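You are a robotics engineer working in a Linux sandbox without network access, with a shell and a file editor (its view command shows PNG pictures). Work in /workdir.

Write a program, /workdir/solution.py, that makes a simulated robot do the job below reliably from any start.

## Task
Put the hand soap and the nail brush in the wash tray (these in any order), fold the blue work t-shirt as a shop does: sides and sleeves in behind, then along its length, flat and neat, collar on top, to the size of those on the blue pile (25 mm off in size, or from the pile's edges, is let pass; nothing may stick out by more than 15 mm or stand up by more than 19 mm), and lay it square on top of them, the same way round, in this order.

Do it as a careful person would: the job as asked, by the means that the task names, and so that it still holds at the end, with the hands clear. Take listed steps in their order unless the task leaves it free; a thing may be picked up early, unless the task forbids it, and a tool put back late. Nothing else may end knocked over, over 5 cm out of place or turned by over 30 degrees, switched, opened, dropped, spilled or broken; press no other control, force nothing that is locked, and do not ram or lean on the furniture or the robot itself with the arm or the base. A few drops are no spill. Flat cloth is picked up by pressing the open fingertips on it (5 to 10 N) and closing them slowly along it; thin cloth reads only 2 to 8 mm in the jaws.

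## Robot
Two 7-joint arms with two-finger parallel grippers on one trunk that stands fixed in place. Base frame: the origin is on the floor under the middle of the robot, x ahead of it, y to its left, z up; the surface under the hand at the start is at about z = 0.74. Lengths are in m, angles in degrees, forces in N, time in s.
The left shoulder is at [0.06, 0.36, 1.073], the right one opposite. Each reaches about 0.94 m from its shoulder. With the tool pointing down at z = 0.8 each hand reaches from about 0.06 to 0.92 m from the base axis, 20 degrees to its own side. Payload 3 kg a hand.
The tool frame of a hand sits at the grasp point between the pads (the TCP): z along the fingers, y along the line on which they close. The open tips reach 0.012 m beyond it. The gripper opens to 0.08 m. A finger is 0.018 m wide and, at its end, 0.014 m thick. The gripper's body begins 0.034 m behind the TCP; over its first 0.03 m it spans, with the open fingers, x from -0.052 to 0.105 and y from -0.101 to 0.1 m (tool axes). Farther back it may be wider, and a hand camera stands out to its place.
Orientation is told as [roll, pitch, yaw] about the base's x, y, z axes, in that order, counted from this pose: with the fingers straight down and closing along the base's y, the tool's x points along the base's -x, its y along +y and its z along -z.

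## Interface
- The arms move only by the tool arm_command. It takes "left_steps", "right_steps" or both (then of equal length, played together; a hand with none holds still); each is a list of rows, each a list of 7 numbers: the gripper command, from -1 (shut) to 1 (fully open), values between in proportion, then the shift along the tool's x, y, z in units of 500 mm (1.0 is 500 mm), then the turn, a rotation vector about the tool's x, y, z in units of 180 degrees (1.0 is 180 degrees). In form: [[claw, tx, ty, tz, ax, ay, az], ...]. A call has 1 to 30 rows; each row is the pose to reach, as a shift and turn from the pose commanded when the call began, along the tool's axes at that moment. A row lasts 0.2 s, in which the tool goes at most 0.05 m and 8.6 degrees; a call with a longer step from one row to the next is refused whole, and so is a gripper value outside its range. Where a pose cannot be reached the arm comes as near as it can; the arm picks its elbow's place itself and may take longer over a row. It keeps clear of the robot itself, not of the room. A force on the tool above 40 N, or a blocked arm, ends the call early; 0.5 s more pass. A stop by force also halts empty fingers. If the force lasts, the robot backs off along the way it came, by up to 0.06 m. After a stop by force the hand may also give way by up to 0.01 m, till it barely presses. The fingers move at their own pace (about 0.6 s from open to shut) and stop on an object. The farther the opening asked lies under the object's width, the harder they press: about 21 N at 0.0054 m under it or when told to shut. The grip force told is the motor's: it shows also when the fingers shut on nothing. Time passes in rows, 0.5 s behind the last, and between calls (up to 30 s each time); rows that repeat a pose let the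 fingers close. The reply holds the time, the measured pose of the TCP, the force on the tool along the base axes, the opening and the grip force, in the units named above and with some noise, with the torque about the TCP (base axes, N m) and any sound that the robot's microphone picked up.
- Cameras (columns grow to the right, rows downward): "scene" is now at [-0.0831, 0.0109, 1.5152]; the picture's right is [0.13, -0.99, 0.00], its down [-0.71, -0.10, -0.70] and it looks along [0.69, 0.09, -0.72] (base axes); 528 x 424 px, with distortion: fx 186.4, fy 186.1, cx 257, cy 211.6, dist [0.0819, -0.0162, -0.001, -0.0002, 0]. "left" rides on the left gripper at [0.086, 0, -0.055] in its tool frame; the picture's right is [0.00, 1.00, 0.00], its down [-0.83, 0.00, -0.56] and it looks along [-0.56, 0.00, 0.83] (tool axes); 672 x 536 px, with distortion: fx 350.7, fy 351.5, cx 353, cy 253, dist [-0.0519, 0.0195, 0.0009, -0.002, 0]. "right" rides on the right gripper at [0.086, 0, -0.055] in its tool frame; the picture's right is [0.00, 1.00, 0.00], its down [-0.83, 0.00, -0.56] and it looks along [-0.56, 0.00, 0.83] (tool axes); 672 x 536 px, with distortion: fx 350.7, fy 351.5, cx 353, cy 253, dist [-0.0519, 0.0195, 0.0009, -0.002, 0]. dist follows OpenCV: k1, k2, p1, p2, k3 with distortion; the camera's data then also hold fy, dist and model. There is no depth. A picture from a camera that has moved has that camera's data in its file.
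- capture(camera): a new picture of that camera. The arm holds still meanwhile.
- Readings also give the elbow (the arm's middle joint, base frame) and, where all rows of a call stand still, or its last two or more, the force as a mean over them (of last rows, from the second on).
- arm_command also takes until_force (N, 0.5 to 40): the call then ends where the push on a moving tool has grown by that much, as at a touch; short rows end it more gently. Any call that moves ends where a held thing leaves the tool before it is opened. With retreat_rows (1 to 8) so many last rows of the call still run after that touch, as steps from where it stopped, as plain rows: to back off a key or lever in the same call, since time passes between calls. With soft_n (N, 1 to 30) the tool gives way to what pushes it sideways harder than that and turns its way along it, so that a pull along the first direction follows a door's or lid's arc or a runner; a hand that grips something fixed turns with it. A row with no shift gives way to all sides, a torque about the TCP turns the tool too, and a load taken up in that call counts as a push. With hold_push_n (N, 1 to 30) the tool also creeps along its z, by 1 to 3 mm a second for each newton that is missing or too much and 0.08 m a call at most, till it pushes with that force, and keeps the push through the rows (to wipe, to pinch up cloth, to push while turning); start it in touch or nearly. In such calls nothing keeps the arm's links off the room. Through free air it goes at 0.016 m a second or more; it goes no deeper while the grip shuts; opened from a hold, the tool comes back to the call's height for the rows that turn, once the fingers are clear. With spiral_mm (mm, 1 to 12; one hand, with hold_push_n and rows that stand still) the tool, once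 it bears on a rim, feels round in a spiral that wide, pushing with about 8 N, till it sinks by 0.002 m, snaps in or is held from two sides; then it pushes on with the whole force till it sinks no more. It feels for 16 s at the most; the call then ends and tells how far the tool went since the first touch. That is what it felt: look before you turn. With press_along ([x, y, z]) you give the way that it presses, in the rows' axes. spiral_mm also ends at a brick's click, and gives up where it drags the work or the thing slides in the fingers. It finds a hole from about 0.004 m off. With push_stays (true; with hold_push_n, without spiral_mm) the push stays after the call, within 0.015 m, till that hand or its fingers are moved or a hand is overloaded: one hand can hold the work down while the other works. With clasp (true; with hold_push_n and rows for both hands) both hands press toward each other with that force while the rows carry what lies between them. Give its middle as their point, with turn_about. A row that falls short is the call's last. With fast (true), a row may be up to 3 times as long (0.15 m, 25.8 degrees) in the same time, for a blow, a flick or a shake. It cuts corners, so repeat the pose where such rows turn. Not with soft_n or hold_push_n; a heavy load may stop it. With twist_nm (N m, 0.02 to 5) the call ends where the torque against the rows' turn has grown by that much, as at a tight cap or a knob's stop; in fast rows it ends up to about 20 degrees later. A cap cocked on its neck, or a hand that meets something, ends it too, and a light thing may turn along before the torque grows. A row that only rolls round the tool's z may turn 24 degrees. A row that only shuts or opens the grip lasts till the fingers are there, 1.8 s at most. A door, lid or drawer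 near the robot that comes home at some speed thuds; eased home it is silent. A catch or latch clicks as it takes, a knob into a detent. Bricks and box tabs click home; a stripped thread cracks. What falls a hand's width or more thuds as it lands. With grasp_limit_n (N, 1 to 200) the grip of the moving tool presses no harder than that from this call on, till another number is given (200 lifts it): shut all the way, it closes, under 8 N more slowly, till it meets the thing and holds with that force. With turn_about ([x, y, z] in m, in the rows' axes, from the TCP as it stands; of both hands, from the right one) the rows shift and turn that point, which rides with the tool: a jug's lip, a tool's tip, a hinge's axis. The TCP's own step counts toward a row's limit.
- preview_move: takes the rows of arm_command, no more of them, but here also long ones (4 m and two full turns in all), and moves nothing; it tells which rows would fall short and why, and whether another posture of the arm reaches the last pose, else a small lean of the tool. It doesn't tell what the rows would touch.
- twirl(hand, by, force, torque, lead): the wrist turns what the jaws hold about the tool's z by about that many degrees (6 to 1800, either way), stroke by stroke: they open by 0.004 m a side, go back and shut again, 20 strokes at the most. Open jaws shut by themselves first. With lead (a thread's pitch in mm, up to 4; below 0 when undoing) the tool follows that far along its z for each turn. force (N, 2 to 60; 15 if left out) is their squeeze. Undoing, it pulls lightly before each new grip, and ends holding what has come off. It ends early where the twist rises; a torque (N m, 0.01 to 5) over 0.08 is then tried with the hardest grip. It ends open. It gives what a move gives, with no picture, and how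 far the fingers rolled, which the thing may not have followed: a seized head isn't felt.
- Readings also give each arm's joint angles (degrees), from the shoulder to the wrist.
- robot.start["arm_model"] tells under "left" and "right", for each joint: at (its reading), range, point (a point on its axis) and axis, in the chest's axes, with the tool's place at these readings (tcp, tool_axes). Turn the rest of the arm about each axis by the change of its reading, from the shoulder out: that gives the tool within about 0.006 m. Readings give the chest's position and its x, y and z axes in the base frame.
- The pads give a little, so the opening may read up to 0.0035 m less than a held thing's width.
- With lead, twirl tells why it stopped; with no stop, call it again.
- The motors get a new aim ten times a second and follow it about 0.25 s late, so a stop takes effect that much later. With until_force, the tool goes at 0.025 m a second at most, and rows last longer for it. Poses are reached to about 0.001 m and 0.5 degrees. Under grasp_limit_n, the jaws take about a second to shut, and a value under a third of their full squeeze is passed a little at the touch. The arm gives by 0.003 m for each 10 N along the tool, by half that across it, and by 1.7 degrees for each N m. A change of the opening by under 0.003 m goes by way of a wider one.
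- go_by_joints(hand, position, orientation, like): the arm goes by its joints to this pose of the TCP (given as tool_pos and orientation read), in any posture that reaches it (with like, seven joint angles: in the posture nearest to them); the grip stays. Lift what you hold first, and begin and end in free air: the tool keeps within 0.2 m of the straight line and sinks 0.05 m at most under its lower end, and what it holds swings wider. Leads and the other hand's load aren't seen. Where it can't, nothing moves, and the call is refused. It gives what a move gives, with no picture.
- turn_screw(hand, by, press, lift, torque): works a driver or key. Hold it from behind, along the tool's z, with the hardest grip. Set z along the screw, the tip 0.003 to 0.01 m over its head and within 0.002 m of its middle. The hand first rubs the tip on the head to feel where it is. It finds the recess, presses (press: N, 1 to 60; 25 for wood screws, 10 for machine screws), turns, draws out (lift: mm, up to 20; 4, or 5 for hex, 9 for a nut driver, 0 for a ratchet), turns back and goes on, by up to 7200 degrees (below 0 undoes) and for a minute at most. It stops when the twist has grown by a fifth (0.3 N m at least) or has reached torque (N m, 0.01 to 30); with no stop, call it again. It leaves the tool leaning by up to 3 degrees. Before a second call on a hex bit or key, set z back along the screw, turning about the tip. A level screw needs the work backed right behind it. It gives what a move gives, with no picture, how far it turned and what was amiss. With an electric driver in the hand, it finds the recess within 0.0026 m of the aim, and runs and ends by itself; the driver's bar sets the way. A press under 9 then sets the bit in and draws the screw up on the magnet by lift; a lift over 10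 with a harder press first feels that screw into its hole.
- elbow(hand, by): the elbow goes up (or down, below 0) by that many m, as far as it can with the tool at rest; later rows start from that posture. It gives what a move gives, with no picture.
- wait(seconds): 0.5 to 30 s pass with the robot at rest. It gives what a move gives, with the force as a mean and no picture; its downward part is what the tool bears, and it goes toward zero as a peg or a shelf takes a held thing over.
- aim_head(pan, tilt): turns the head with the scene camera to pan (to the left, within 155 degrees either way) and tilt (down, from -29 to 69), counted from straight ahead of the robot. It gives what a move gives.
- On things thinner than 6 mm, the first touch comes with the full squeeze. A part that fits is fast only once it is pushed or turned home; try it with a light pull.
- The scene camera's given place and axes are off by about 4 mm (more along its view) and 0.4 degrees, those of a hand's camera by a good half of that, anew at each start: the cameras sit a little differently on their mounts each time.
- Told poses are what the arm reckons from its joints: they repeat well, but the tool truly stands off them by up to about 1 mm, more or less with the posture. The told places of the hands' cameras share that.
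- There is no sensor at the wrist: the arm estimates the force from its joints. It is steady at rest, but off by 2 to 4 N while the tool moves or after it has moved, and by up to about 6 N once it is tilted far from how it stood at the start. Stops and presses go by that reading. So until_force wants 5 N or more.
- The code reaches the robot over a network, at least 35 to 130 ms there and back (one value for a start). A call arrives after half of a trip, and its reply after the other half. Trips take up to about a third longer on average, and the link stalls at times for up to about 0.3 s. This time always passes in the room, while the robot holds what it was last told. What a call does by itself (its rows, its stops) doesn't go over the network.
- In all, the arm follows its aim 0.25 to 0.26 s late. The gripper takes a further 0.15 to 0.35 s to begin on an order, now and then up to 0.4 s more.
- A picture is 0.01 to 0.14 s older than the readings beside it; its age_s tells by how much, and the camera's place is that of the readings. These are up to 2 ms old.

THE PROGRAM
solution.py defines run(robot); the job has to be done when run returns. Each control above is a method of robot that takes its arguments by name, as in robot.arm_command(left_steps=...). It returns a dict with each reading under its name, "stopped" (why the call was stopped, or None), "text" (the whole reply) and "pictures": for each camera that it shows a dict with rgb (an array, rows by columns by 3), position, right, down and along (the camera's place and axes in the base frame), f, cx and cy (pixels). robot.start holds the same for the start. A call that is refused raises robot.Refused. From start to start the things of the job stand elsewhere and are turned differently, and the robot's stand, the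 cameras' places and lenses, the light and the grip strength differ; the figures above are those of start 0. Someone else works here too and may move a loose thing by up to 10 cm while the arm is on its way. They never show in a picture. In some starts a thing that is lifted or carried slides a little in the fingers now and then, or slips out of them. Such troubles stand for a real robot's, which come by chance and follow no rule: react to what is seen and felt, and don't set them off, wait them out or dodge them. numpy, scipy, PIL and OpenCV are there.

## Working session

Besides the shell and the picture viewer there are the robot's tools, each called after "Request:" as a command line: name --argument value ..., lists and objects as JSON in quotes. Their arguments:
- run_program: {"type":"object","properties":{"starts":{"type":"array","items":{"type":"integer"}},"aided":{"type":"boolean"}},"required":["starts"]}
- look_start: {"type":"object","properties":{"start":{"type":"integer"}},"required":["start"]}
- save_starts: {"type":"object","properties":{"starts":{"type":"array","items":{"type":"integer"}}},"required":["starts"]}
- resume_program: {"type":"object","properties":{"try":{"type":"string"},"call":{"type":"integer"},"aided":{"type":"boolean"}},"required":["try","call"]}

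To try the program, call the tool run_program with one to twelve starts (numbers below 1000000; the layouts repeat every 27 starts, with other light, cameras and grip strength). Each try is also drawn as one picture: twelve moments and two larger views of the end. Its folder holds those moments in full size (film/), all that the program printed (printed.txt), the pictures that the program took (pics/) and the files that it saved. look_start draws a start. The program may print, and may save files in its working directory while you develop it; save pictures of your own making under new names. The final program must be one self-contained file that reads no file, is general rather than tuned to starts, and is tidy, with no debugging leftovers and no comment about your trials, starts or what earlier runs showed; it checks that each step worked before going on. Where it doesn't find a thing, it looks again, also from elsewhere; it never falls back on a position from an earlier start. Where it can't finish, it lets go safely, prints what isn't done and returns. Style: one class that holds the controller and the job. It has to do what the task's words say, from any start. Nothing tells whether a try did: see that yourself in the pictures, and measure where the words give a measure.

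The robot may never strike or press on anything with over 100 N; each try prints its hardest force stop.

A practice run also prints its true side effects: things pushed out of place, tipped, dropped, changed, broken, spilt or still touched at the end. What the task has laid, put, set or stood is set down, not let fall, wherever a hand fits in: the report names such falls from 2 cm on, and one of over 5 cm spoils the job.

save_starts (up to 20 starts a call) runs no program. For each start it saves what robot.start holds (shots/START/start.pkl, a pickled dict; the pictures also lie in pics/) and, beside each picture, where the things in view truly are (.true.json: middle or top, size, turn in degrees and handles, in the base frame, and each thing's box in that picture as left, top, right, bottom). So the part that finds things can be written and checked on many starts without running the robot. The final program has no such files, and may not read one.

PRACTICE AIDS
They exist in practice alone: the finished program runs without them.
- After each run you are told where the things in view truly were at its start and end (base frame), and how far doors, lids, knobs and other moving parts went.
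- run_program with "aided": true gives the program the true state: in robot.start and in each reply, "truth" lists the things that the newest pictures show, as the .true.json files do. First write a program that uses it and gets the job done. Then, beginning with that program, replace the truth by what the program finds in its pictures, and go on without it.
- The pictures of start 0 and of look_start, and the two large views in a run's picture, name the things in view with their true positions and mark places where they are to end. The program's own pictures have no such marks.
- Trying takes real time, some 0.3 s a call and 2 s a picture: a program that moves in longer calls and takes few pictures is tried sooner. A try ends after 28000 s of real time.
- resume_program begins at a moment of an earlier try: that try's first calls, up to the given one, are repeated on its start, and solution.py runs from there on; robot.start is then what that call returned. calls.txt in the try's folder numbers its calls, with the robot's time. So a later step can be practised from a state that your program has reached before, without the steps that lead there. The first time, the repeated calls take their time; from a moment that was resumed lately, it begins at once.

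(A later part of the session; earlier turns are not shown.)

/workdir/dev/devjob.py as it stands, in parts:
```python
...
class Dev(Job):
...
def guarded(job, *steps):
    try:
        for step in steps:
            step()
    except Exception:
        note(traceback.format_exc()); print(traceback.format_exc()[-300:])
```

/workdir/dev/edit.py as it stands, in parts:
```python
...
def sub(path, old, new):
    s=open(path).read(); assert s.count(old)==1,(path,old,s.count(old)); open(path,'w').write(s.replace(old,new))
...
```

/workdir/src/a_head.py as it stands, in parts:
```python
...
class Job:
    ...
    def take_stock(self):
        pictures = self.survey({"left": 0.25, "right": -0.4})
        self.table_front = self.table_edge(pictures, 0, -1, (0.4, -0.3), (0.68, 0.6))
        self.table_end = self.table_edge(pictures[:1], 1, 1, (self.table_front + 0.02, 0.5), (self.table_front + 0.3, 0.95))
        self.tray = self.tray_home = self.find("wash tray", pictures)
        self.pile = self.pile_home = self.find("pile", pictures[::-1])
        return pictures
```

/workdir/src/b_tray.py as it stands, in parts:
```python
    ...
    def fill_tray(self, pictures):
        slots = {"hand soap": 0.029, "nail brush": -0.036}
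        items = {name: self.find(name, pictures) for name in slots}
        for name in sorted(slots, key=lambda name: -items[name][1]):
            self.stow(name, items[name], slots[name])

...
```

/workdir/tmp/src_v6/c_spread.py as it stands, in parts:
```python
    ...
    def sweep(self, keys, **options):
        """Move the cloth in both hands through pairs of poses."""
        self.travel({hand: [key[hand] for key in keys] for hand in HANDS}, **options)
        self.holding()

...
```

```bash
cd /workdir && cat src/d_fold.py src/z_run.py; cat dev/r20.py; cat dev/edit.py; cat dev/mk2.sh
```

```text
    # ---- folding ----

    def take_fold_end(self, hand, xy, yaw):
        spot = tips_at(hand, xy, PRESSED - 0.001, yaw)
        self.travel({hand: [shifted(spot, z=0.12)]})
        if not self.pinch({hand: spot}, least=TWO_PLY):
            raise RuntimeError("the side fold could not be pinched")

    def find_shoulder(self, frame, y):
        for view in ((0.55, y), (0.5, y - 0.08)):
            self.travel({"right": [pose(view, 1.2)]})
            picture = self.look("right")
            mask = self.shirt_in(picture, CLOTH)
            shoulder, tucked = (None, None) if mask is None else self.shoulder_point(mask, picture, frame)
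            if shoulder is not None:
                return shoulder, tucked
        raise RuntimeError("the shoulder is not to be seen")

    def take_fold_line(self, hem, shoulder, tucked):
        """Pinch the far fold line at the hem, pull on it till the shoulder has rolled out, and pinch that. Tells the length held."""
        heading = heading_of(hem - shoulder)
        grasp = hem - HEM_INSET * unit(heading)
        self.travel({"right": [pose((0.55, shoulder[1] + 0.05), 1.2)]})
        self.take_fold_end("left", grasp, heading - 180)
        for _ in range(2):
            pull = min(2 * tucked + 0.03, self.tray[1] - 0.13 - grasp[1])
            if tucked < 0.011 or pull < 0.02:
                break
            grasp = grasp + pull * unit(heading)
            self.travel({"left": [tips_at("left", grasp, CLOTH + 0.008, heading - 180)]}, speed=0.12)
            shoulder, tucked = self.find_shoulder(vec(*grasp, heading - 180), shoulder[1] + 0.05)
        self.take_fold_end("right", shoulder + SHOULDER_INSET * unit(heading), heading)
        return FOLD_LINE - tucked

    def fold_sides(self, span):
        """Lift the shirt by the far fold line, lay the near side down backward, then the middle over both sides."""
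        width, yaws = FOLDED_WIDTH, (-90, 90)

        def at(ahead, height, skew=0.0, middle=0.25, slack=0.0):
            return [((self.table_front + ahead + side * skew, middle + side * (span - slack) / 2), TABLE + height) for side in (1, -1)]

        middle = (self.aim["left"][1] + self.aim["right"][1]) / 2
        self.lead([at(0.21, 0.2, middle=(middle + 0.25) / 2, slack=0.012), at(0.24, 0.51, 0.012, 0.26)], yaws, rest=2)
        span += np.clip((TAUT - self.tension()) * STRETCH, -0.03, 0.01)
        self.lead([at(0.145, 0.4, 0.012, 0.268)], yaws)
        span += np.clip((TAUT - self.tension()) * STRETCH, -0.008, 0.006)
        self.lead([at(0.005, width + 0.017, 0.012, 0.268), at(-0.025, width - 0.007, 0.012, 0.268)], yaws, speed=0.15)
        self.lead([at(0.03, width - 0.027, middle=0.262), at(width - 0.08, 0.072), at(width - 0.005, 0.022, slack=0.004)], yaws, speed=0.15)
        self.let_go(0.04, [(0.02, 0, 0.025)] * 2)

    def measure_strip(self):
        """The shirt with its sides in: [x, y between the collar's peaks, heading toward them, length, width]."""
        mask = self.find_shirt(0.2, CLOTH + 0.004)[0]
        self.shirt_place, points = grown(mask, 0.01), GRID[mask]
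        ys, far = profile(points, 0, 1)
        near = profile(points, 0, -1)[1]
        body = (ys > ys[0] + 0.07) & (ys < ys[-1] - 0.05)
        slope, offset = fit_line(ys[body], (far + near)[body] / 2)
        axis = vec(offset, 0, heading_of((-slope, -1)))
        local = in_frame(points, axis)
        collar, hem = local[np.abs(local[:, 1]) < 0.1, 0].max(), local[np.abs(local[:, 1]) < 0.1, 0].min()
        fold = local[np.abs(local[:, 0] - collar + FOLDED_LENGTH) < 0.02, 1]
        if len(fold) == 0 or abs(np.ptp(fold) - FOLDED_WIDTH) > 0.045 or collar - hem < FOLD_LINE:
            raise RuntimeError("the sides do not lie folded in")
        return vec(*from_frame(axis, collar, (fold.max() + fold.min()) / 2), axis[2], collar - hem, np.ptp(fold))

    @staticmethod
    def across(middle, z, heading, pitches):
        """Both hands' poses on a fold that lies across a heading. They pitch about it, and swing its ends ahead no more than their reach asks."""
        poses = {}
        for hand, side, pitch in zip(HANDS, (1, -1), pitches):
            pinched = Rotation.from_euler("zx", (-90 * side, -CROSS_LEAN[hand] * side), degrees=True)
            turns = [Rotation.from_euler("yz", (-pitch, heading - swing * side), degrees=True) * pinched for swing in range(0, 30, 2)]
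            options = [vec(*middle + side * (HALF_SPAN + 0.002) * unit(heading + 90), z, *angles_of(turn, heading - 90 * side)) for turn in turns]
            poses[hand] = max(options, key=lambda option: min(spare_reach(hand, option), 0.008))
        return poses

    def lift_by_cross_fold(self, strip):
        """Pinch the cross fold on both sides and lift it, so that the two halves hang back to back."""
        fold, left = from_frame(strip, -FOLDED_LENGTH, 0), HALF_SPAN * unit(strip[2] + 90)
        spots = {"left": tips_at("left", fold + left, PRESSED, strip[2] - 90, CROSS_LEAN["left"]),
                 "right": tips_at("right", fold - left, PRESSED - 0.001, strip[2] + 90, CROSS_LEAN["right"])}
        self.travel({"left": [pose((0.7, fold[1] + 0.2), 1.05, -90), shifted(spots["left"], (0, 0.05), 0.15)],
                     "right": [pose((0.55, -0.25), 1.0), shifted(spots["right"], (0, -0.25), 0.12)]})
        self.straighten(HANDS)
        self.travel({hand: [shifted(spot, z=0.07)] for hand, spot in spots.items()})
        if not self.pinch(spots, least=FOUR_PLY):
            raise RuntimeError("the cross fold could not be pinched")
        self.shirt_place[:] = False
        self.sweep([self.across(fold + (0, -0.04), 0.87, -87, (15, -15)), self.across(fold + (0, -0.15), 1.03, -75, (15, -10)),
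                    self.across(vec(0.725, -0.065), 1.15, -45, (20, -8))])

    def way_onto_pile(self):
        """The poses that lay the hanging shirt on the pile, the collar first, and draw it smooth toward the near edge."""
        return [self.across(from_frame(self.pile, ahead - PILE_BEHIND, 0), PILE_TOP + height, self.pile[2], pitches) for ahead, height, pitches in LAY]

    def lay_on_pile(self):
        above, *way = self.way_onto_pile()
        self.sweep([self.across(vec(0.745, -0.17), 1.16, -5, (42, 18)), above], rest=3)
        self.pile_name = "pile with the shirt"
        self.sweep(way, speed=0.14)
        self.let_go(0.026, [-axes_of(self.aim[hand])[:, 2] * (0.045, 0.045, 0.022) for hand in HANDS])

    # ---- patting down and checking ----

    def misfit(self, picture):
        """How far the stack's edges (left, right, fold, collar) are from where the pile's are, and how far any bit sticks out of the straight ones."""
        mask = ndimage.binary_fill_holes(self.seen(picture, "blue", PILE_TOP + 0.012)) & covered_by(self.pile, 0.15)
        local = in_frame(GRID[patches(grown(grown(mask, -0.002), 0.002), 0)[0]], self.pile)
        offsets, bulges = [], []
        for axis, side, edge in ((1, 1, PILE_WIDTH / 2), (1, -1, PILE_WIDTH / 2), (0, -1, PILE_BEHIND), (0, 1, PILE_AHEAD - 0.015)):
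            stations, reach = profile(local, axis, side)
            usual = np.median(side * reach[np.abs(stations - stations.mean()) < 0.4 * np.ptp(stations)])
            offsets.append(usual - edge)
            bulges.append((side * reach).max() - usual)
        return vec(*offsets), vec(*bulges[:3])

    def relief(self, pictures):
        """The cells of the stack's top, and for each the height at which the pictures agree best on its weave."""
        cells = GRID[covered_by(self.pile, 0.03)]
        cells = np.stack(np.meshgrid(*(np.arange(low, high, CELL) for low, high in zip(cells.min(0), cells.max(0))), indexing="ij"), -1)
        layers = []
        for picture in pictures:
            grey = np.log(picture["rgb"].astype(np.float32).mean(2) + 5)
            weave = blurred(grey - ndimage.gaussian_filter1d(grey, 3, axis=1), 1)       # only what changes from side to side tells a height
            shown = ndimage.binary_erosion(ndimage.binary_fill_holes(picture["masks"]["blue"]), iterations=3)
            layers.append(np.dstack([shown * weave / np.sqrt(blurred(weave ** 2, 5) + 3e-5), shown]).astype(np.float32))
        heights, scores = np.arange(PILE_TOP - 0.01, PILE_TOP + 0.07, 0.001), []
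        for z in heights:
            cast = [cv2.remap(layer, *project(picture, np.dstack([cells, np.full(cells.shape[:2], z)])), cv2.INTER_LINEAR)
                    for layer, picture in zip(layers, pictures)]
            pairs = list(permutations(cast, 2))
            alike, strength = sum(a[..., 0] * b[..., 0] for a, b in pairs), sum((a[..., 0] * b[..., 1]) ** 2 for a, b in pairs)
            scores.append(blurred(alike, 3.5) / (blurred(strength, 3.5) + 0.3))
        best, height = np.max(scores, 0), heights[np.argmax(scores, 0)]
        smooth = ndimage.morphological_gradient(height, 3) < 0.01
        sure = patches(grown(smooth & (best > 0.5 * np.percentile(best, 85)), -0.004), 0)[0]
        return cells[sure], height[sure]

    def side_by_side(self):
        """Three pictures of the stack, from places across its width."""
        pictures = []
        for left in (0.075, 0, -0.075):
            self.travel({"right": [reaching("right", from_frame(self.pile, -0.1, left), 1.14, self.pile[2])]}, gaps={"right": WIDE})
            pictures.append(self.look("right"))
        return pictures

    def pat(self, along, left, yaw):
        spot = pose(from_frame(self.pile, along, left), PILE_TOP + TIP + 0.008, self.pile[2] + yaw)
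        self.travel({"right": [shifted(spot, z=0.07), shifted(spot, z=0.04)]}, gaps={"right": 0.02})
        self.move({"right": [spot]}, until_force=8)
        self.travel({"right": [shifted(spot, z=0.07)]})

    def bumps(self, cells, rise):
        """Where to pat the highest few bumps of the stack."""
        spots, local = [], in_frame(cells, self.pile)
        while len(spots) < 4 and rise.max() > 0.009:
            peak = local[rise.argmax()]
            spots.append((*np.clip(peak, (-0.145, -0.11), (0.135, 0.11)), 0))
            rise = rise * (np.linalg.norm(local - peak, axis=1) > 0.055)
        return spots

    def finish_stack(self):
        """Pat the shirt flat, at its corners and wherever else it stands up, and measure how it lies."""
        self.travel({"left": [pose((0.5, 0.1), 1.0, -45)], "right": [pose((0.45, self.pile[1] - 0.1), 1.05, 60)]})
        self.raise_hands({"right": (0.45, self.pile[1] - 0.05)})
        self.travel({"right": [pose(self.pile, PILE_TOP + 0.2, self.pile[2])], **self.aside("right")})
        spots = CORNERS
        for _ in range(3):
            for spot in spots:
                self.pat(*spot)
            pictures = self.side_by_side()
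            cells, heights = self.relief(pictures)
            rise = heights - np.median(heights)
            spots = self.bumps(cells, rise)
            if not spots:
                break
        offsets, bulges = self.misfit(pictures[1])
        measures = vec(np.abs(offsets).max(), bulges.max(), rise.max())
        report = "its edges are within {:.0f} mm of the pile's, it sticks out by {:.0f} mm and stands up by {:.0f} mm".format(*1000 * measures)
        if (measures > LET_PASS).any():
            raise RuntimeError(report)
        print(f"The shirt lies on the pile: {report}.")

    # ---- the job ----

    def put_down(self):
        """Lift what is still held clear of the table's edge, lower it onto the table and let go."""
        held = [hand for hand in HANDS if self.gap[hand] == 0 and self.opening(hand) > ONE_PLY]
        for hand in set(HANDS) - set(held):
            self.move({hand: [shifted(self.aim[hand], z=0.1), pose((0.5, 1.45 * SHOULDER[hand][1]), 1.1, self.aim[hand][3])]}, gaps={hand: WIDE})
        if held:
            way = {hand: [reaching(hand, (x, y + 0.12 * np.sign(SHOULDER[hand][1]) * (len(held) - 1)), z, self.aim[hand][3])
                          for x, y, z in ((0.55, 0.05, 1.45), (0.72, 0.05, 1.45), (0.72, 0.1, TABLE + 0.06))] for hand in held}
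            self.move(way)
            self.move({hand: [shifted(self.aim[hand], z=-0.045)] for hand in held}, until_force=6)
            self.grip(dict.fromkeys(held, WIDE), rows=1)

    def stand_clear(self):
        self.raise_hands({hand: (0.55, SHOULDER[hand][1]) for hand in HANDS})

    def attempt(self, step, undone):
        """Run a step; where it fails, let go safely and tell what is not done."""
        try:
            step()
            return True
        except Exception as trouble:
            print(f"Not done: {undone} ({trouble}).")
            self.put_down()
            return False

    def fold_and_stack(self):
        self.slide_tray(min(self.table_end - 0.04, 0.68))
        self.fold_sides(self.take_fold_line(*self.spread_shirt()))
        strip = self.measure_strip()
        self.fetch_pile()
        self.lift_by_cross_fold(strip)
        self.lay_on_pile()
        self.finish_stack()

    def work(self):
        if self.attempt(lambda: self.fill_tray(self.take_stock()), "the tray is not filled and the shirt is not folded"):
            self.attempt(self.fold_and_stack, "the shirt does not lie neatly folded on the pile")
            self.attempt(self.return_pile, "the pile is not back in its place")
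            self.attempt(self.return_tray, "the tray is not back in its place with both things in it")
        self.attempt(self.stand_clear, "the hands are not clear")


def run(robot):
    Job(robot).work()


class V(Dev):
    def holding(self): pass
    def q(self, tag):
        print(tag, np.round(self.state["right_joint angles"]).astype(int), np.round(self.state["right_elbow"], 2), self.state["stopped"] or "")
    def up(self, by):
        self.state = self.robot.elbow(hand="right", by=by); self.q("  raised")
    def trial(self, variant, pile, x):
        print("variant", variant, pile)
        self.pile = vec(*pile, 0.35, 0.278); strip = vec(x, -0.105, -90, 0.68, 0.26)
        fold, left = from_frame(strip, -FOLDED_LENGTH, 0), HALF_SPAN * unit(strip[2] + 90)
        spots = {"left": tips_at("left", fold + left, PRESSED, strip[2] - 90, CROSS_LEAN["left"]),
                 "right": tips_at("right", fold - left, PRESSED - 0.001, strip[2] + 90, CROSS_LEAN["right"])}
        self.travel({"left": [pose((0.7, fold[1] + 0.2), 1.05, -90), shifted(spots["left"], (0, 0.05), 0.15)],
                     "right": [pose((0.55, -0.25), 1.0), shifted(spots["right"], (0, -0.25), 0.12)]})
        self.straighten(HANDS)
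        self.travel({hand: [shifted(spot, z=0.07)] for hand, spot in spots.items()}, gaps=dict.fromkeys(HANDS, 0.01)); self.q("  pinch")
        self.sweep([self.across(fold + (0, -0.04), 0.87, -87, (15, -15)), self.across(fold + (0, -0.15), 1.03, -75, (15, -10)),
                    self.across(vec(0.725, -0.065), 1.15, -45, (20, -8))]); self.q("  lifted")
        if variant == 1: self.up(0.2)
        above, *way = self.way_onto_pile()
        self.sweep([self.across(vec(0.745, -0.17), 1.16, -5, (42, 18)), above], rest=3); self.q("  above")
        if variant == 2: self.up(0.2)
        if variant == 3:
            self.sweep(way[:2], speed=0.14); self.q("  mid"); self.up(0.2); way = way[2:]
        self.sweep(way, speed=0.14); self.q("  end")
        self.let_go(0.026, [-axes_of(self.aim[hand])[:, 2] * (0.045, 0.045, 0.022) for hand in HANDS]); self.q("  off")
        self.travel({"left": [pose((0.5, 0.1), 1.0, -45)], "right": [pose((0.45, self.pile[1] - 0.1), 1.05, 60)]}); self.q("  back")
        self.raise_hands({"right": (0.45, self.pile[1] - 0.05), "left": (0.55, 0.2)})


def run(robot):
    j = V(robot); j.take_stock()
    for variant in (0, 1, 2, 3):
        for pile, x in (((0.619, -0.334, 35.4), 0.693), ((0.612, -0.356, 38), 0.68)):
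            guarded(j, lambda: j.trial(variant, pile, x))
import re
def sub(path, old, new):
    s=open(path).read(); assert s.count(old)==1,(path,old,s.count(old)); open(path,'w').write(s.replace(old,new))
def func(path, name, new):
    s=open(path).read()
    m=re.search(r'(    @staticmethod\n)?    def '+name+r'\(.*?(?=\n    (def |@static|# ----)|\Z)', s, re.S)
    open(path,'w').write(s[:m.start()]+new.strip('\n')+'\n'+s[m.end():])
A,B,C,D=['/workdir/src/'+f for f in ('a_head.py','b_tray.py','c_spread.py','d_fold.py')]
#!/bin/bash
cat /workdir/src/[a-y]_*.py /workdir/dev/devjob.py "$@" > /workdir/solution.py; python -c "import ast;ast.parse(open('/workdir/solution.py').read())"
```

```bash
cd /workdir && cp -r src tmp/src_v7 && python - <<'E'
import sys; sys.path.insert(0,'dev')
from edit import *
sub(D,'''        self.pile_name = "pile with the shirt"
        self.sweep(way, speed=0.14)''','''        self.state = self.robot.elbow(hand="right", by=0.2)        # else it swings out, toward the wall
        self.pile_name = "pile with the shirt"
        self.sweep(way, speed=0.14)''')
E
cat dev/sp.py; cat dev/devjob.py; cat runs/043*/printed.txt | head -80; sed -n 15,32p runs/042_start1999/calls.txt
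```

```text
import sys,os; sys.path.insert(0,'/workdir/dev')
from t2 import *
from multiprocessing import Pool
old={}; exec(''.join(open(f).read() for f in sorted(glob.glob('/workdir/tmp/src_v6/[a-y]_*.py'))),old)
def one(d):
    fs=[f for f in sorted(glob.glob(d+'/pics/*.png')) if not os.path.basename(f).startswith('000_') and 'scene' not in f]
    j=job(); ps=[pic(j,f) for f in fs[:2]]; j.survey=lambda v: ps; j.take_stock(); out=[]
    for f in fs[:13]+fs[-2:]:
        p=pic(j,f)
        for n in ('hand soap','nail brush','wash tray'):
            a,b=old['Job'].spot(j,p,n),j.spot(p,n)
            if (a is None)!=(b is None) or (a is not None and np.abs(a-b)[[0,1,3,4]].max()>0.003): out.append(f"{f[5:]} {n} {a} {b}")
    return out
if __name__=='__main__':
    for o in Pool(4).imap(one,sys.argv[1:]):
        for l in o: print(l)


import time, traceback, json
np.set_printoptions(suppress=True, precision=3, linewidth=200)
T0 = time.time()


def note(*a):
    with open("log.txt", "a") as f:
        print(*a, file=f)


class Dev(Job):
    calls = 0

    def __init__(self, robot):
        if "clock" not in robot.start:
            robot.start = robot.wait(seconds=0.5)
        super().__init__(robot)
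        for h in HANDS:
            o = self.opening(h)
            self.gap[h] = 0 if o < 0.02 else WIDE if o > 0.07 else o

    def play(self, rows, **options):
        goal = {h: r[-1][0] for h, r in rows.items()}
        ok = super().play(rows, **options)
        self.calls += (len(next(iter(rows.values()))) + 29) // 30
        s = self.state
        who = [f.name for f in traceback.extract_stack()[:-1] if f.name not in ("play", "move", "travel", "run", "<module>") and "runpy" not in f.filename]
        note(f"#{self.calls} t={s['clock']:.1f} r={time.time()-T0:.0f}", ">".join(who[-2:]), options or "", "STOP " + str(s["stopped"])[:70] if s["stopped"] else "")
        for h in rows:
            m = self.measured(h, self.aim[h][3]); e = m - goal[h]
            off = f" OFF {e}" if np.linalg.norm(e[:3]) > 0.004 or np.abs(e[3:]).max() > 2 else ""
            note("     ", h[0], m[:3], m[3:].round(), "op", self.opening(h), "F", s[h + "_force"], off)
            if s["stopped"] or "OFF" in off: note("        q", s[h + "_joint angles"])
        t = [l for l in s["text"].split("\n") if not l.startswith(("left_", "right_", "clock", "chest", "head"))]
        if s["stopped"] or "out of reach" in s["text"] or any(np.linalg.norm(self.measured(h, 0)[:3] - goal[h][:3]) > 0.02 for h in rows): note("        TEXT", " | ".join(t)[:600])
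        return ok

    def look(self, hand):
        p = self.snap(hand)
        return self.sort_colours(hand, dict(p))

    def snap(self, cam):
        s = self.robot.capture(camera=cam); self.calls += 1
        t = s.get("truth"); t = (t["things"] if isinstance(t, dict) else t) or []
        sh = [x for x in t if x["name"] == "blue work t-shirt" and "own_corners" in x]
        note(f"#{self.calls} pic {cam}", {k: sh[0][k] for k in ("own_corners", "neck", "top_z")} if sh else "")
        for x in t:
            if x["name"] == "folded blue t-shirt" and x["centre"][2] > 0.76: note("      true pile", x["centre"], x["yaw"] + 90)
        return s["pictures"][cam]

    def spot(self, picture, name):
        b = super().spot(picture, name)
        note("   spot", name, b)
        return b


def guarded(job, *steps):
    try:
        for step in steps:
            step()
    except Exception:
        note(traceback.format_exc()); print(traceback.format_exc()[-300:])
variant 0 (0.619, -0.334, 35.4)
  pinch [ 50  66   1  55 -29  45  68] [ 0.27 -0.11  1.13] 
  lifted [-11  10  32 103  16  51 -32] [ 0.19 -0.34  1.37] 
  above [ -37   32   45   83   28   54 -149] [ 0.27 -0.45  1.31] 
  end [ -65   32   40  133   38   37 -196] [ 0.2  -0.54  1.31] 
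  off [ -71   17   43  134   40   51 -193] [ 0.16 -0.48  1.36] 
  back [-67 -41  52 146  34  67 -98] [ 0.05 -0.18  1.35] 
variant 0 (0.612, -0.356, 38)
  pinch [ 48  64   5  58 -32  46  70] [ 0.27 -0.12  1.14] 
  lifted [-19  10  40 103  13  51 -31] [ 0.19 -0.35  1.37] 
  above [ -43   34   51   84   24   57 -150] [ 0.27 -0.46  1.3 ] 
  end [ -74   36   45  130   26   39 -190] [ 0.18 -0.57  1.29] 
  off [ -82   23   50  130   29   52 -189] [ 0.15 -0.52  1.34] 
  back [ -74  -43   55  145   37   68 -104] [ 0.08 -0.17  1.34] 
variant 1 (0.619, -0.334, 35.4)
  pinch [ 45  66  10  55 -39  48  71] [ 0.28 -0.12  1.13] 
  lifted [-32  13  54 103   8  50 -28] [ 0.19 -0.36  1.37] 
  raised [-32  13  54 103   8  50 -28] [ 0.19 -0.36  1.37] 
  above [ -51   46   69   84    3   51 -136] [ 0.28 -0.5   1.27] 
  end [ -90   50   60  135   -4   30 -165] [ 0.13 -0.63  1.24] 
  off [-104   43   74  136   -1   42 -164] [ 0.08 -0.61  1.29] 
  back [-145   34  137  147  -25   62  -50] [-0.01 -0.48  1.37] 
variant 1 (0.612, -0.356, 38)
  pinch [ 48  65   5  57 -32  47  69] [ 0.27 -0.12  1.13] 
  lifted [-18  10  39 103  13  51 -31] [ 0.19 -0.35  1.37] 
  raised [-18  10  39 103  13  51 -31] [ 0.19 -0.35  1.37] 
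  above [ -44   35   53   84   23   56 -149] [ 0.27 -0.47  1.3 ] 
  end [ -74   37   45  130   25   38 -190] [ 0.18 -0.57  1.29] 
  off [ -82   24   51  130   29   52 -189] [ 0.15 -0.52  1.34] 
  back [ -75  -44   55  145   38   68 -104] [ 0.08 -0.17  1.33] 
variant 2 (0.619, -0.334, 35.4)
  pinch [ 44  67  10  55 -40  47  71] [ 0.28 -0.12  1.12] 
  lifted [-32  13  55 103   8  50 -27] [ 0.2  -0.37  1.37] 
  above [ -51   47   70   84    1   51 -135] [ 0.28 -0.51  1.27] 
  raised [ -28   30   33   82   36   57 -153] [ 0.27 -0.42  1.31] 
  end [ -51   27   26  131   48   42 -202] [ 0.22 -0.5   1.32] 
  off [ -54   14   25  133   45   54 -196] [ 0.18 -0.46  1.36] 
  back [-53 -32  39 147  22  61 -89] [ 0.03 -0.24  1.37] 
variant 2 (0.612, -0.356, 38)
  pinch [ 48  64   5  58 -32  46  70] [ 0.27 -0.12  1.14] 
  lifted [-18  10  39 103  14  52 -31] [ 0.19 -0.35  1.37] 
  above [ -43   35   53   84   23   57 -149] [ 0.27 -0.47  1.3 ] 
  raised [ -27   28   29   82   39   62 -157] [ 0.27 -0.42  1.32] 
  end [ -47   28   20  128   46   48 -203] [ 0.23 -0.5   1.32] 
  off [ -50   16   18  128   42   59 -198] [ 0.19 -0.47  1.35] 
  back [-47 -28  31 146  17  60 -88] [ 0.03 -0.27  1.38] 
variant 3 (0.619, -0.334, 35.4)
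  pinch [ 45  67  10  54 -39  48  71] [ 0.28 -0.12  1.12] 
  lifted [-31  13  54 103   8  51 -27] [ 0.2  -0.36  1.37] 
  above [ -51   46   69   84    3   51 -136] [ 0.28 -0.5   1.27] 
  mid [ -78   46   73  120    3   37 -150] [ 0.19 -0.58  1.28] 
  raised [ -53   23   45  118   42   47 -175] [ 0.21 -0.47  1.34] 
  end [ -63   30   38  133   41   38 -197] [ 0.2  -0.53  1.31] 
  off [ -68   16   39  134   42   52 -193] [ 0.16 -0.48  1.36] 
  back [-64 -38  49 146  31  65 -96] [ 0.05 -0.2   1.35] 
variant 3 (0.612, -0.356, 38)
  pinch [ 48  64   5  59 -32  46  70] [ 0.27 -0.12  1.14] 
  lifted [-18  10  39 103  14  51 -31] [ 0.19 -0.35  1.37] 
  above [ -44   36   53   84   22   57 -149] [ 0.27 -0.47  1.3 ] 
  mid [ -66   29   56  117   30   47 -172] [ 0.2  -0.51  1.33] 
  raised [ -50   22   38  116   42   52 -179] [ 0.21 -0.46  1.34] 
  end [ -58   30   30  129   39   44 -199] [ 0.21 -0.52  1.31] 
  off [ -62   17   30  129   38   57 -195] [ 0.17 -0.48  1.35] 
  back [-58 -32  41 146  23  62 -93] [ 0.04 -0.23  1.37] 
15 26.5 s capture
16 26.6 s capture
17 30.7 s arm_command
18 30.7 s capture
19 32.2 s arm_command
20 33.9 s arm_command
21 36.1 s arm_command
22 38.4 s arm_command
23 40.6 s arm_command
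24 40.6 s capture
25 44.3 s arm_command
26 44.3 s capture
27 44.4 s capture
28 47.1 s arm_command
29 47.2 s capture
30 47.2 s capture
31 51.0 s arm_command
32 52.8 s go_by_joints
```

```bash
cd /workdir && cat > dev/r21.py <<'E'


def run(robot):
    j = Dev(robot)
    guarded(j, lambda: j.fill_tray(j.take_stock()), j.stand_clear)
E
dev/mk2.sh dev/r21.py; timeout 500 python dev/sp.py runs/042_start1999 runs/042_start2000 runs/039_start104 runs/042_start2005 runs/042_start2008 runs/042_start2011
```

```text
042_start1999/pics/034_right.png nail brush None [  0.553  -0.229 -79.875   0.085   0.02 ]
042_start1999/pics/037_right.png nail brush None [  0.555  -0.227 -79.875   0.085   0.017]
042_start1999/pics/041_left.png nail brush None [  0.552  -0.222 -81.254   0.087   0.016]
042_start1999/pics/041_left.png nail brush None [  0.552  -0.222 -81.254   0.087   0.016]
042_start1999/pics/042_right.png nail brush None [  0.55   -0.231 -80.538   0.089   0.021]
```

Request:
resume_program --try "042_start1999" --call 24 --aided true

```text
start 1999: the program ran to its end; ended at 83 s after 23 calls; force stops 0; side effects: none; picture: runs/044_start1999/film.png
truly, at the start (base frame, m): hand soap middle [0.606, -0.103, 0.752], turned -61.0 degrees; wash tray top [0.695, 0.33, 0.744], turned -90.0 degrees; nail brush middle [0.589, -0.272, 0.753], turned -77.0 degrees; blue work t-shirt middle [0.768, -0.025, 0.764], its own corners (two of the hem, then the upper outer ends) [[0.737, 0.15, 0.75], [0.764, 0.064, 0.741], [0.823, 0.102, 0.741], [0.798, 0.021, 0.784]], the middle of its top edge [0.762, 0.011, 0.776], 22% lying open; wash tray middle [0.695, 0.33, 0.751], turned -90.0 degrees; folded blue t-shirt middle [0.821, -0.41, 0.769], turned -90.0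 degrees
truly, at the end (base frame, m): hand soap middle [0.721, 0.328, 0.756], turned -90.0 degrees; wash tray top [0.695, 0.33, 0.744], turned -90.0 degrees; nail brush middle [0.654, 0.329, 0.76], turned -90.0 degrees; blue work t-shirt middle [0.768, -0.025, 0.764], its own corners (two of the hem, then the upper outer ends) [[0.737, 0.15, 0.75], [0.764, 0.064, 0.741], [0.823, 0.102, 0.741], [0.798, 0.021, 0.784]], the middle of its top edge [0.762, 0.011, 0.776], 22% lying open
```

```bash
cd /workdir && cat src/[a-z]_*.py > solution.py && python -c "import ast;ast.parse(open('solution.py').read())" && ls runs/042_start2000 runs/042_start2000/film; cat dev/sheet.py; for s in 2000 2002 2003 2005 2006 2008 2009 2011 2012 2014 2015; do ls runs/042_start$s/pics/*right.png | tail -12 | tr '\n' ' ' | sed 's/runs[^ ]*pics.//g'; echo; done
```

```text
runs/042_start2000:
calls.txt
film
film.png
pics
printed.txt
solution.py

runs/042_start2000/film:
00_0s.png
01_28s.png
02_45s.png
03_76s.png
04_105s.png
05_135s.png
06_164s.png
07_206s.png
08_255s.png
09_317s.png
10_372s.png
11_447s.png
import cv2,numpy as np,sys
out,n,scale,*fs=sys.argv[1:]; n=int(n); scale=float(scale); ims=[]
for f in fs:
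    im=cv2.imread(f); im=cv2.resize(im,(int(672*scale),int(536*scale)),interpolation=cv2.INTER_AREA); cv2.putText(im,f.replace('runs/','').replace('/pics',''),(4,14),0,0.45,(0,0,255),1,cv2.LINE_AA); ims.append(im)
while len(ims)%n: ims.append(ims[0]*0)
cv2.imwrite(out,np.vstack([np.hstack(ims[i:i+n]) for i in range(0,len(ims),n)]))
166_right.png 168_right.png 183_right.png 185_right.png 187_right.png 203_right.png 205_right.png 207_right.png 214_right.png 220_right.png 228_right.png 235_right.png 
190_right.png 192_right.png 207_right.png 209_right.png 212_right.png 217_right.png 219_right.png 221_right.png 228_right.png 235_right.png 241_right.png 248_right.png 
175_right.png 177_right.png 193_right.png 195_right.png 197_right.png 212_right.png 214_right.png 216_right.png 223_right.png 230_right.png 238_right.png 244_right.png 
121_right.png 155_right.png 158_right.png 160_right.png 175_right.png 177_right.png 179_right.png 192_right.png 194_right.png 196_right.png 205_right.png 212_right.png 
126_right.png 161_right.png 163_right.png 165_right.png 177_right.png 179_right.png 181_right.png 193_right.png 196_right.png 198_right.png 205_right.png 211_right.png 
179_right.png 211_right.png 213_right.png 215_right.png 230_right.png 232_right.png 234_right.png 246_right.png 248_right.png 250_right.png 257_right.png 264_right.png 
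154_right.png 156_right.png 158_right.png 171_right.png 173_right.png 175_right.png 187_right.png 189_right.png 191_right.png 199_right.png 206_right.png 212_right.png 
154_right.png 156_right.png 158_right.png 174_right.png 176_right.png 178_right.png 190_right.png 192_right.png 194_right.png 201_right.png 208_right.png 216_right.png 
155_right.png 157_right.png 159_right.png 171_right.png 173_right.png 175_right.png 184_right.png 186_right.png 188_right.png 195_right.png 204_right.png 211_right.png 
143_right.png 176_right.png 179_right.png 181_right.png 196_right.png 198_right.png 200_right.png 206_right.png 208_right.png 210_right.png 218_right.png 225_right.png 
144_right.png 147_right.png 162_right.png 164_right.png 167_right.png 176_right.png 178_right.png 180_right.png 187_right.png 195_right.png 201_right.png 208_right.png 
```

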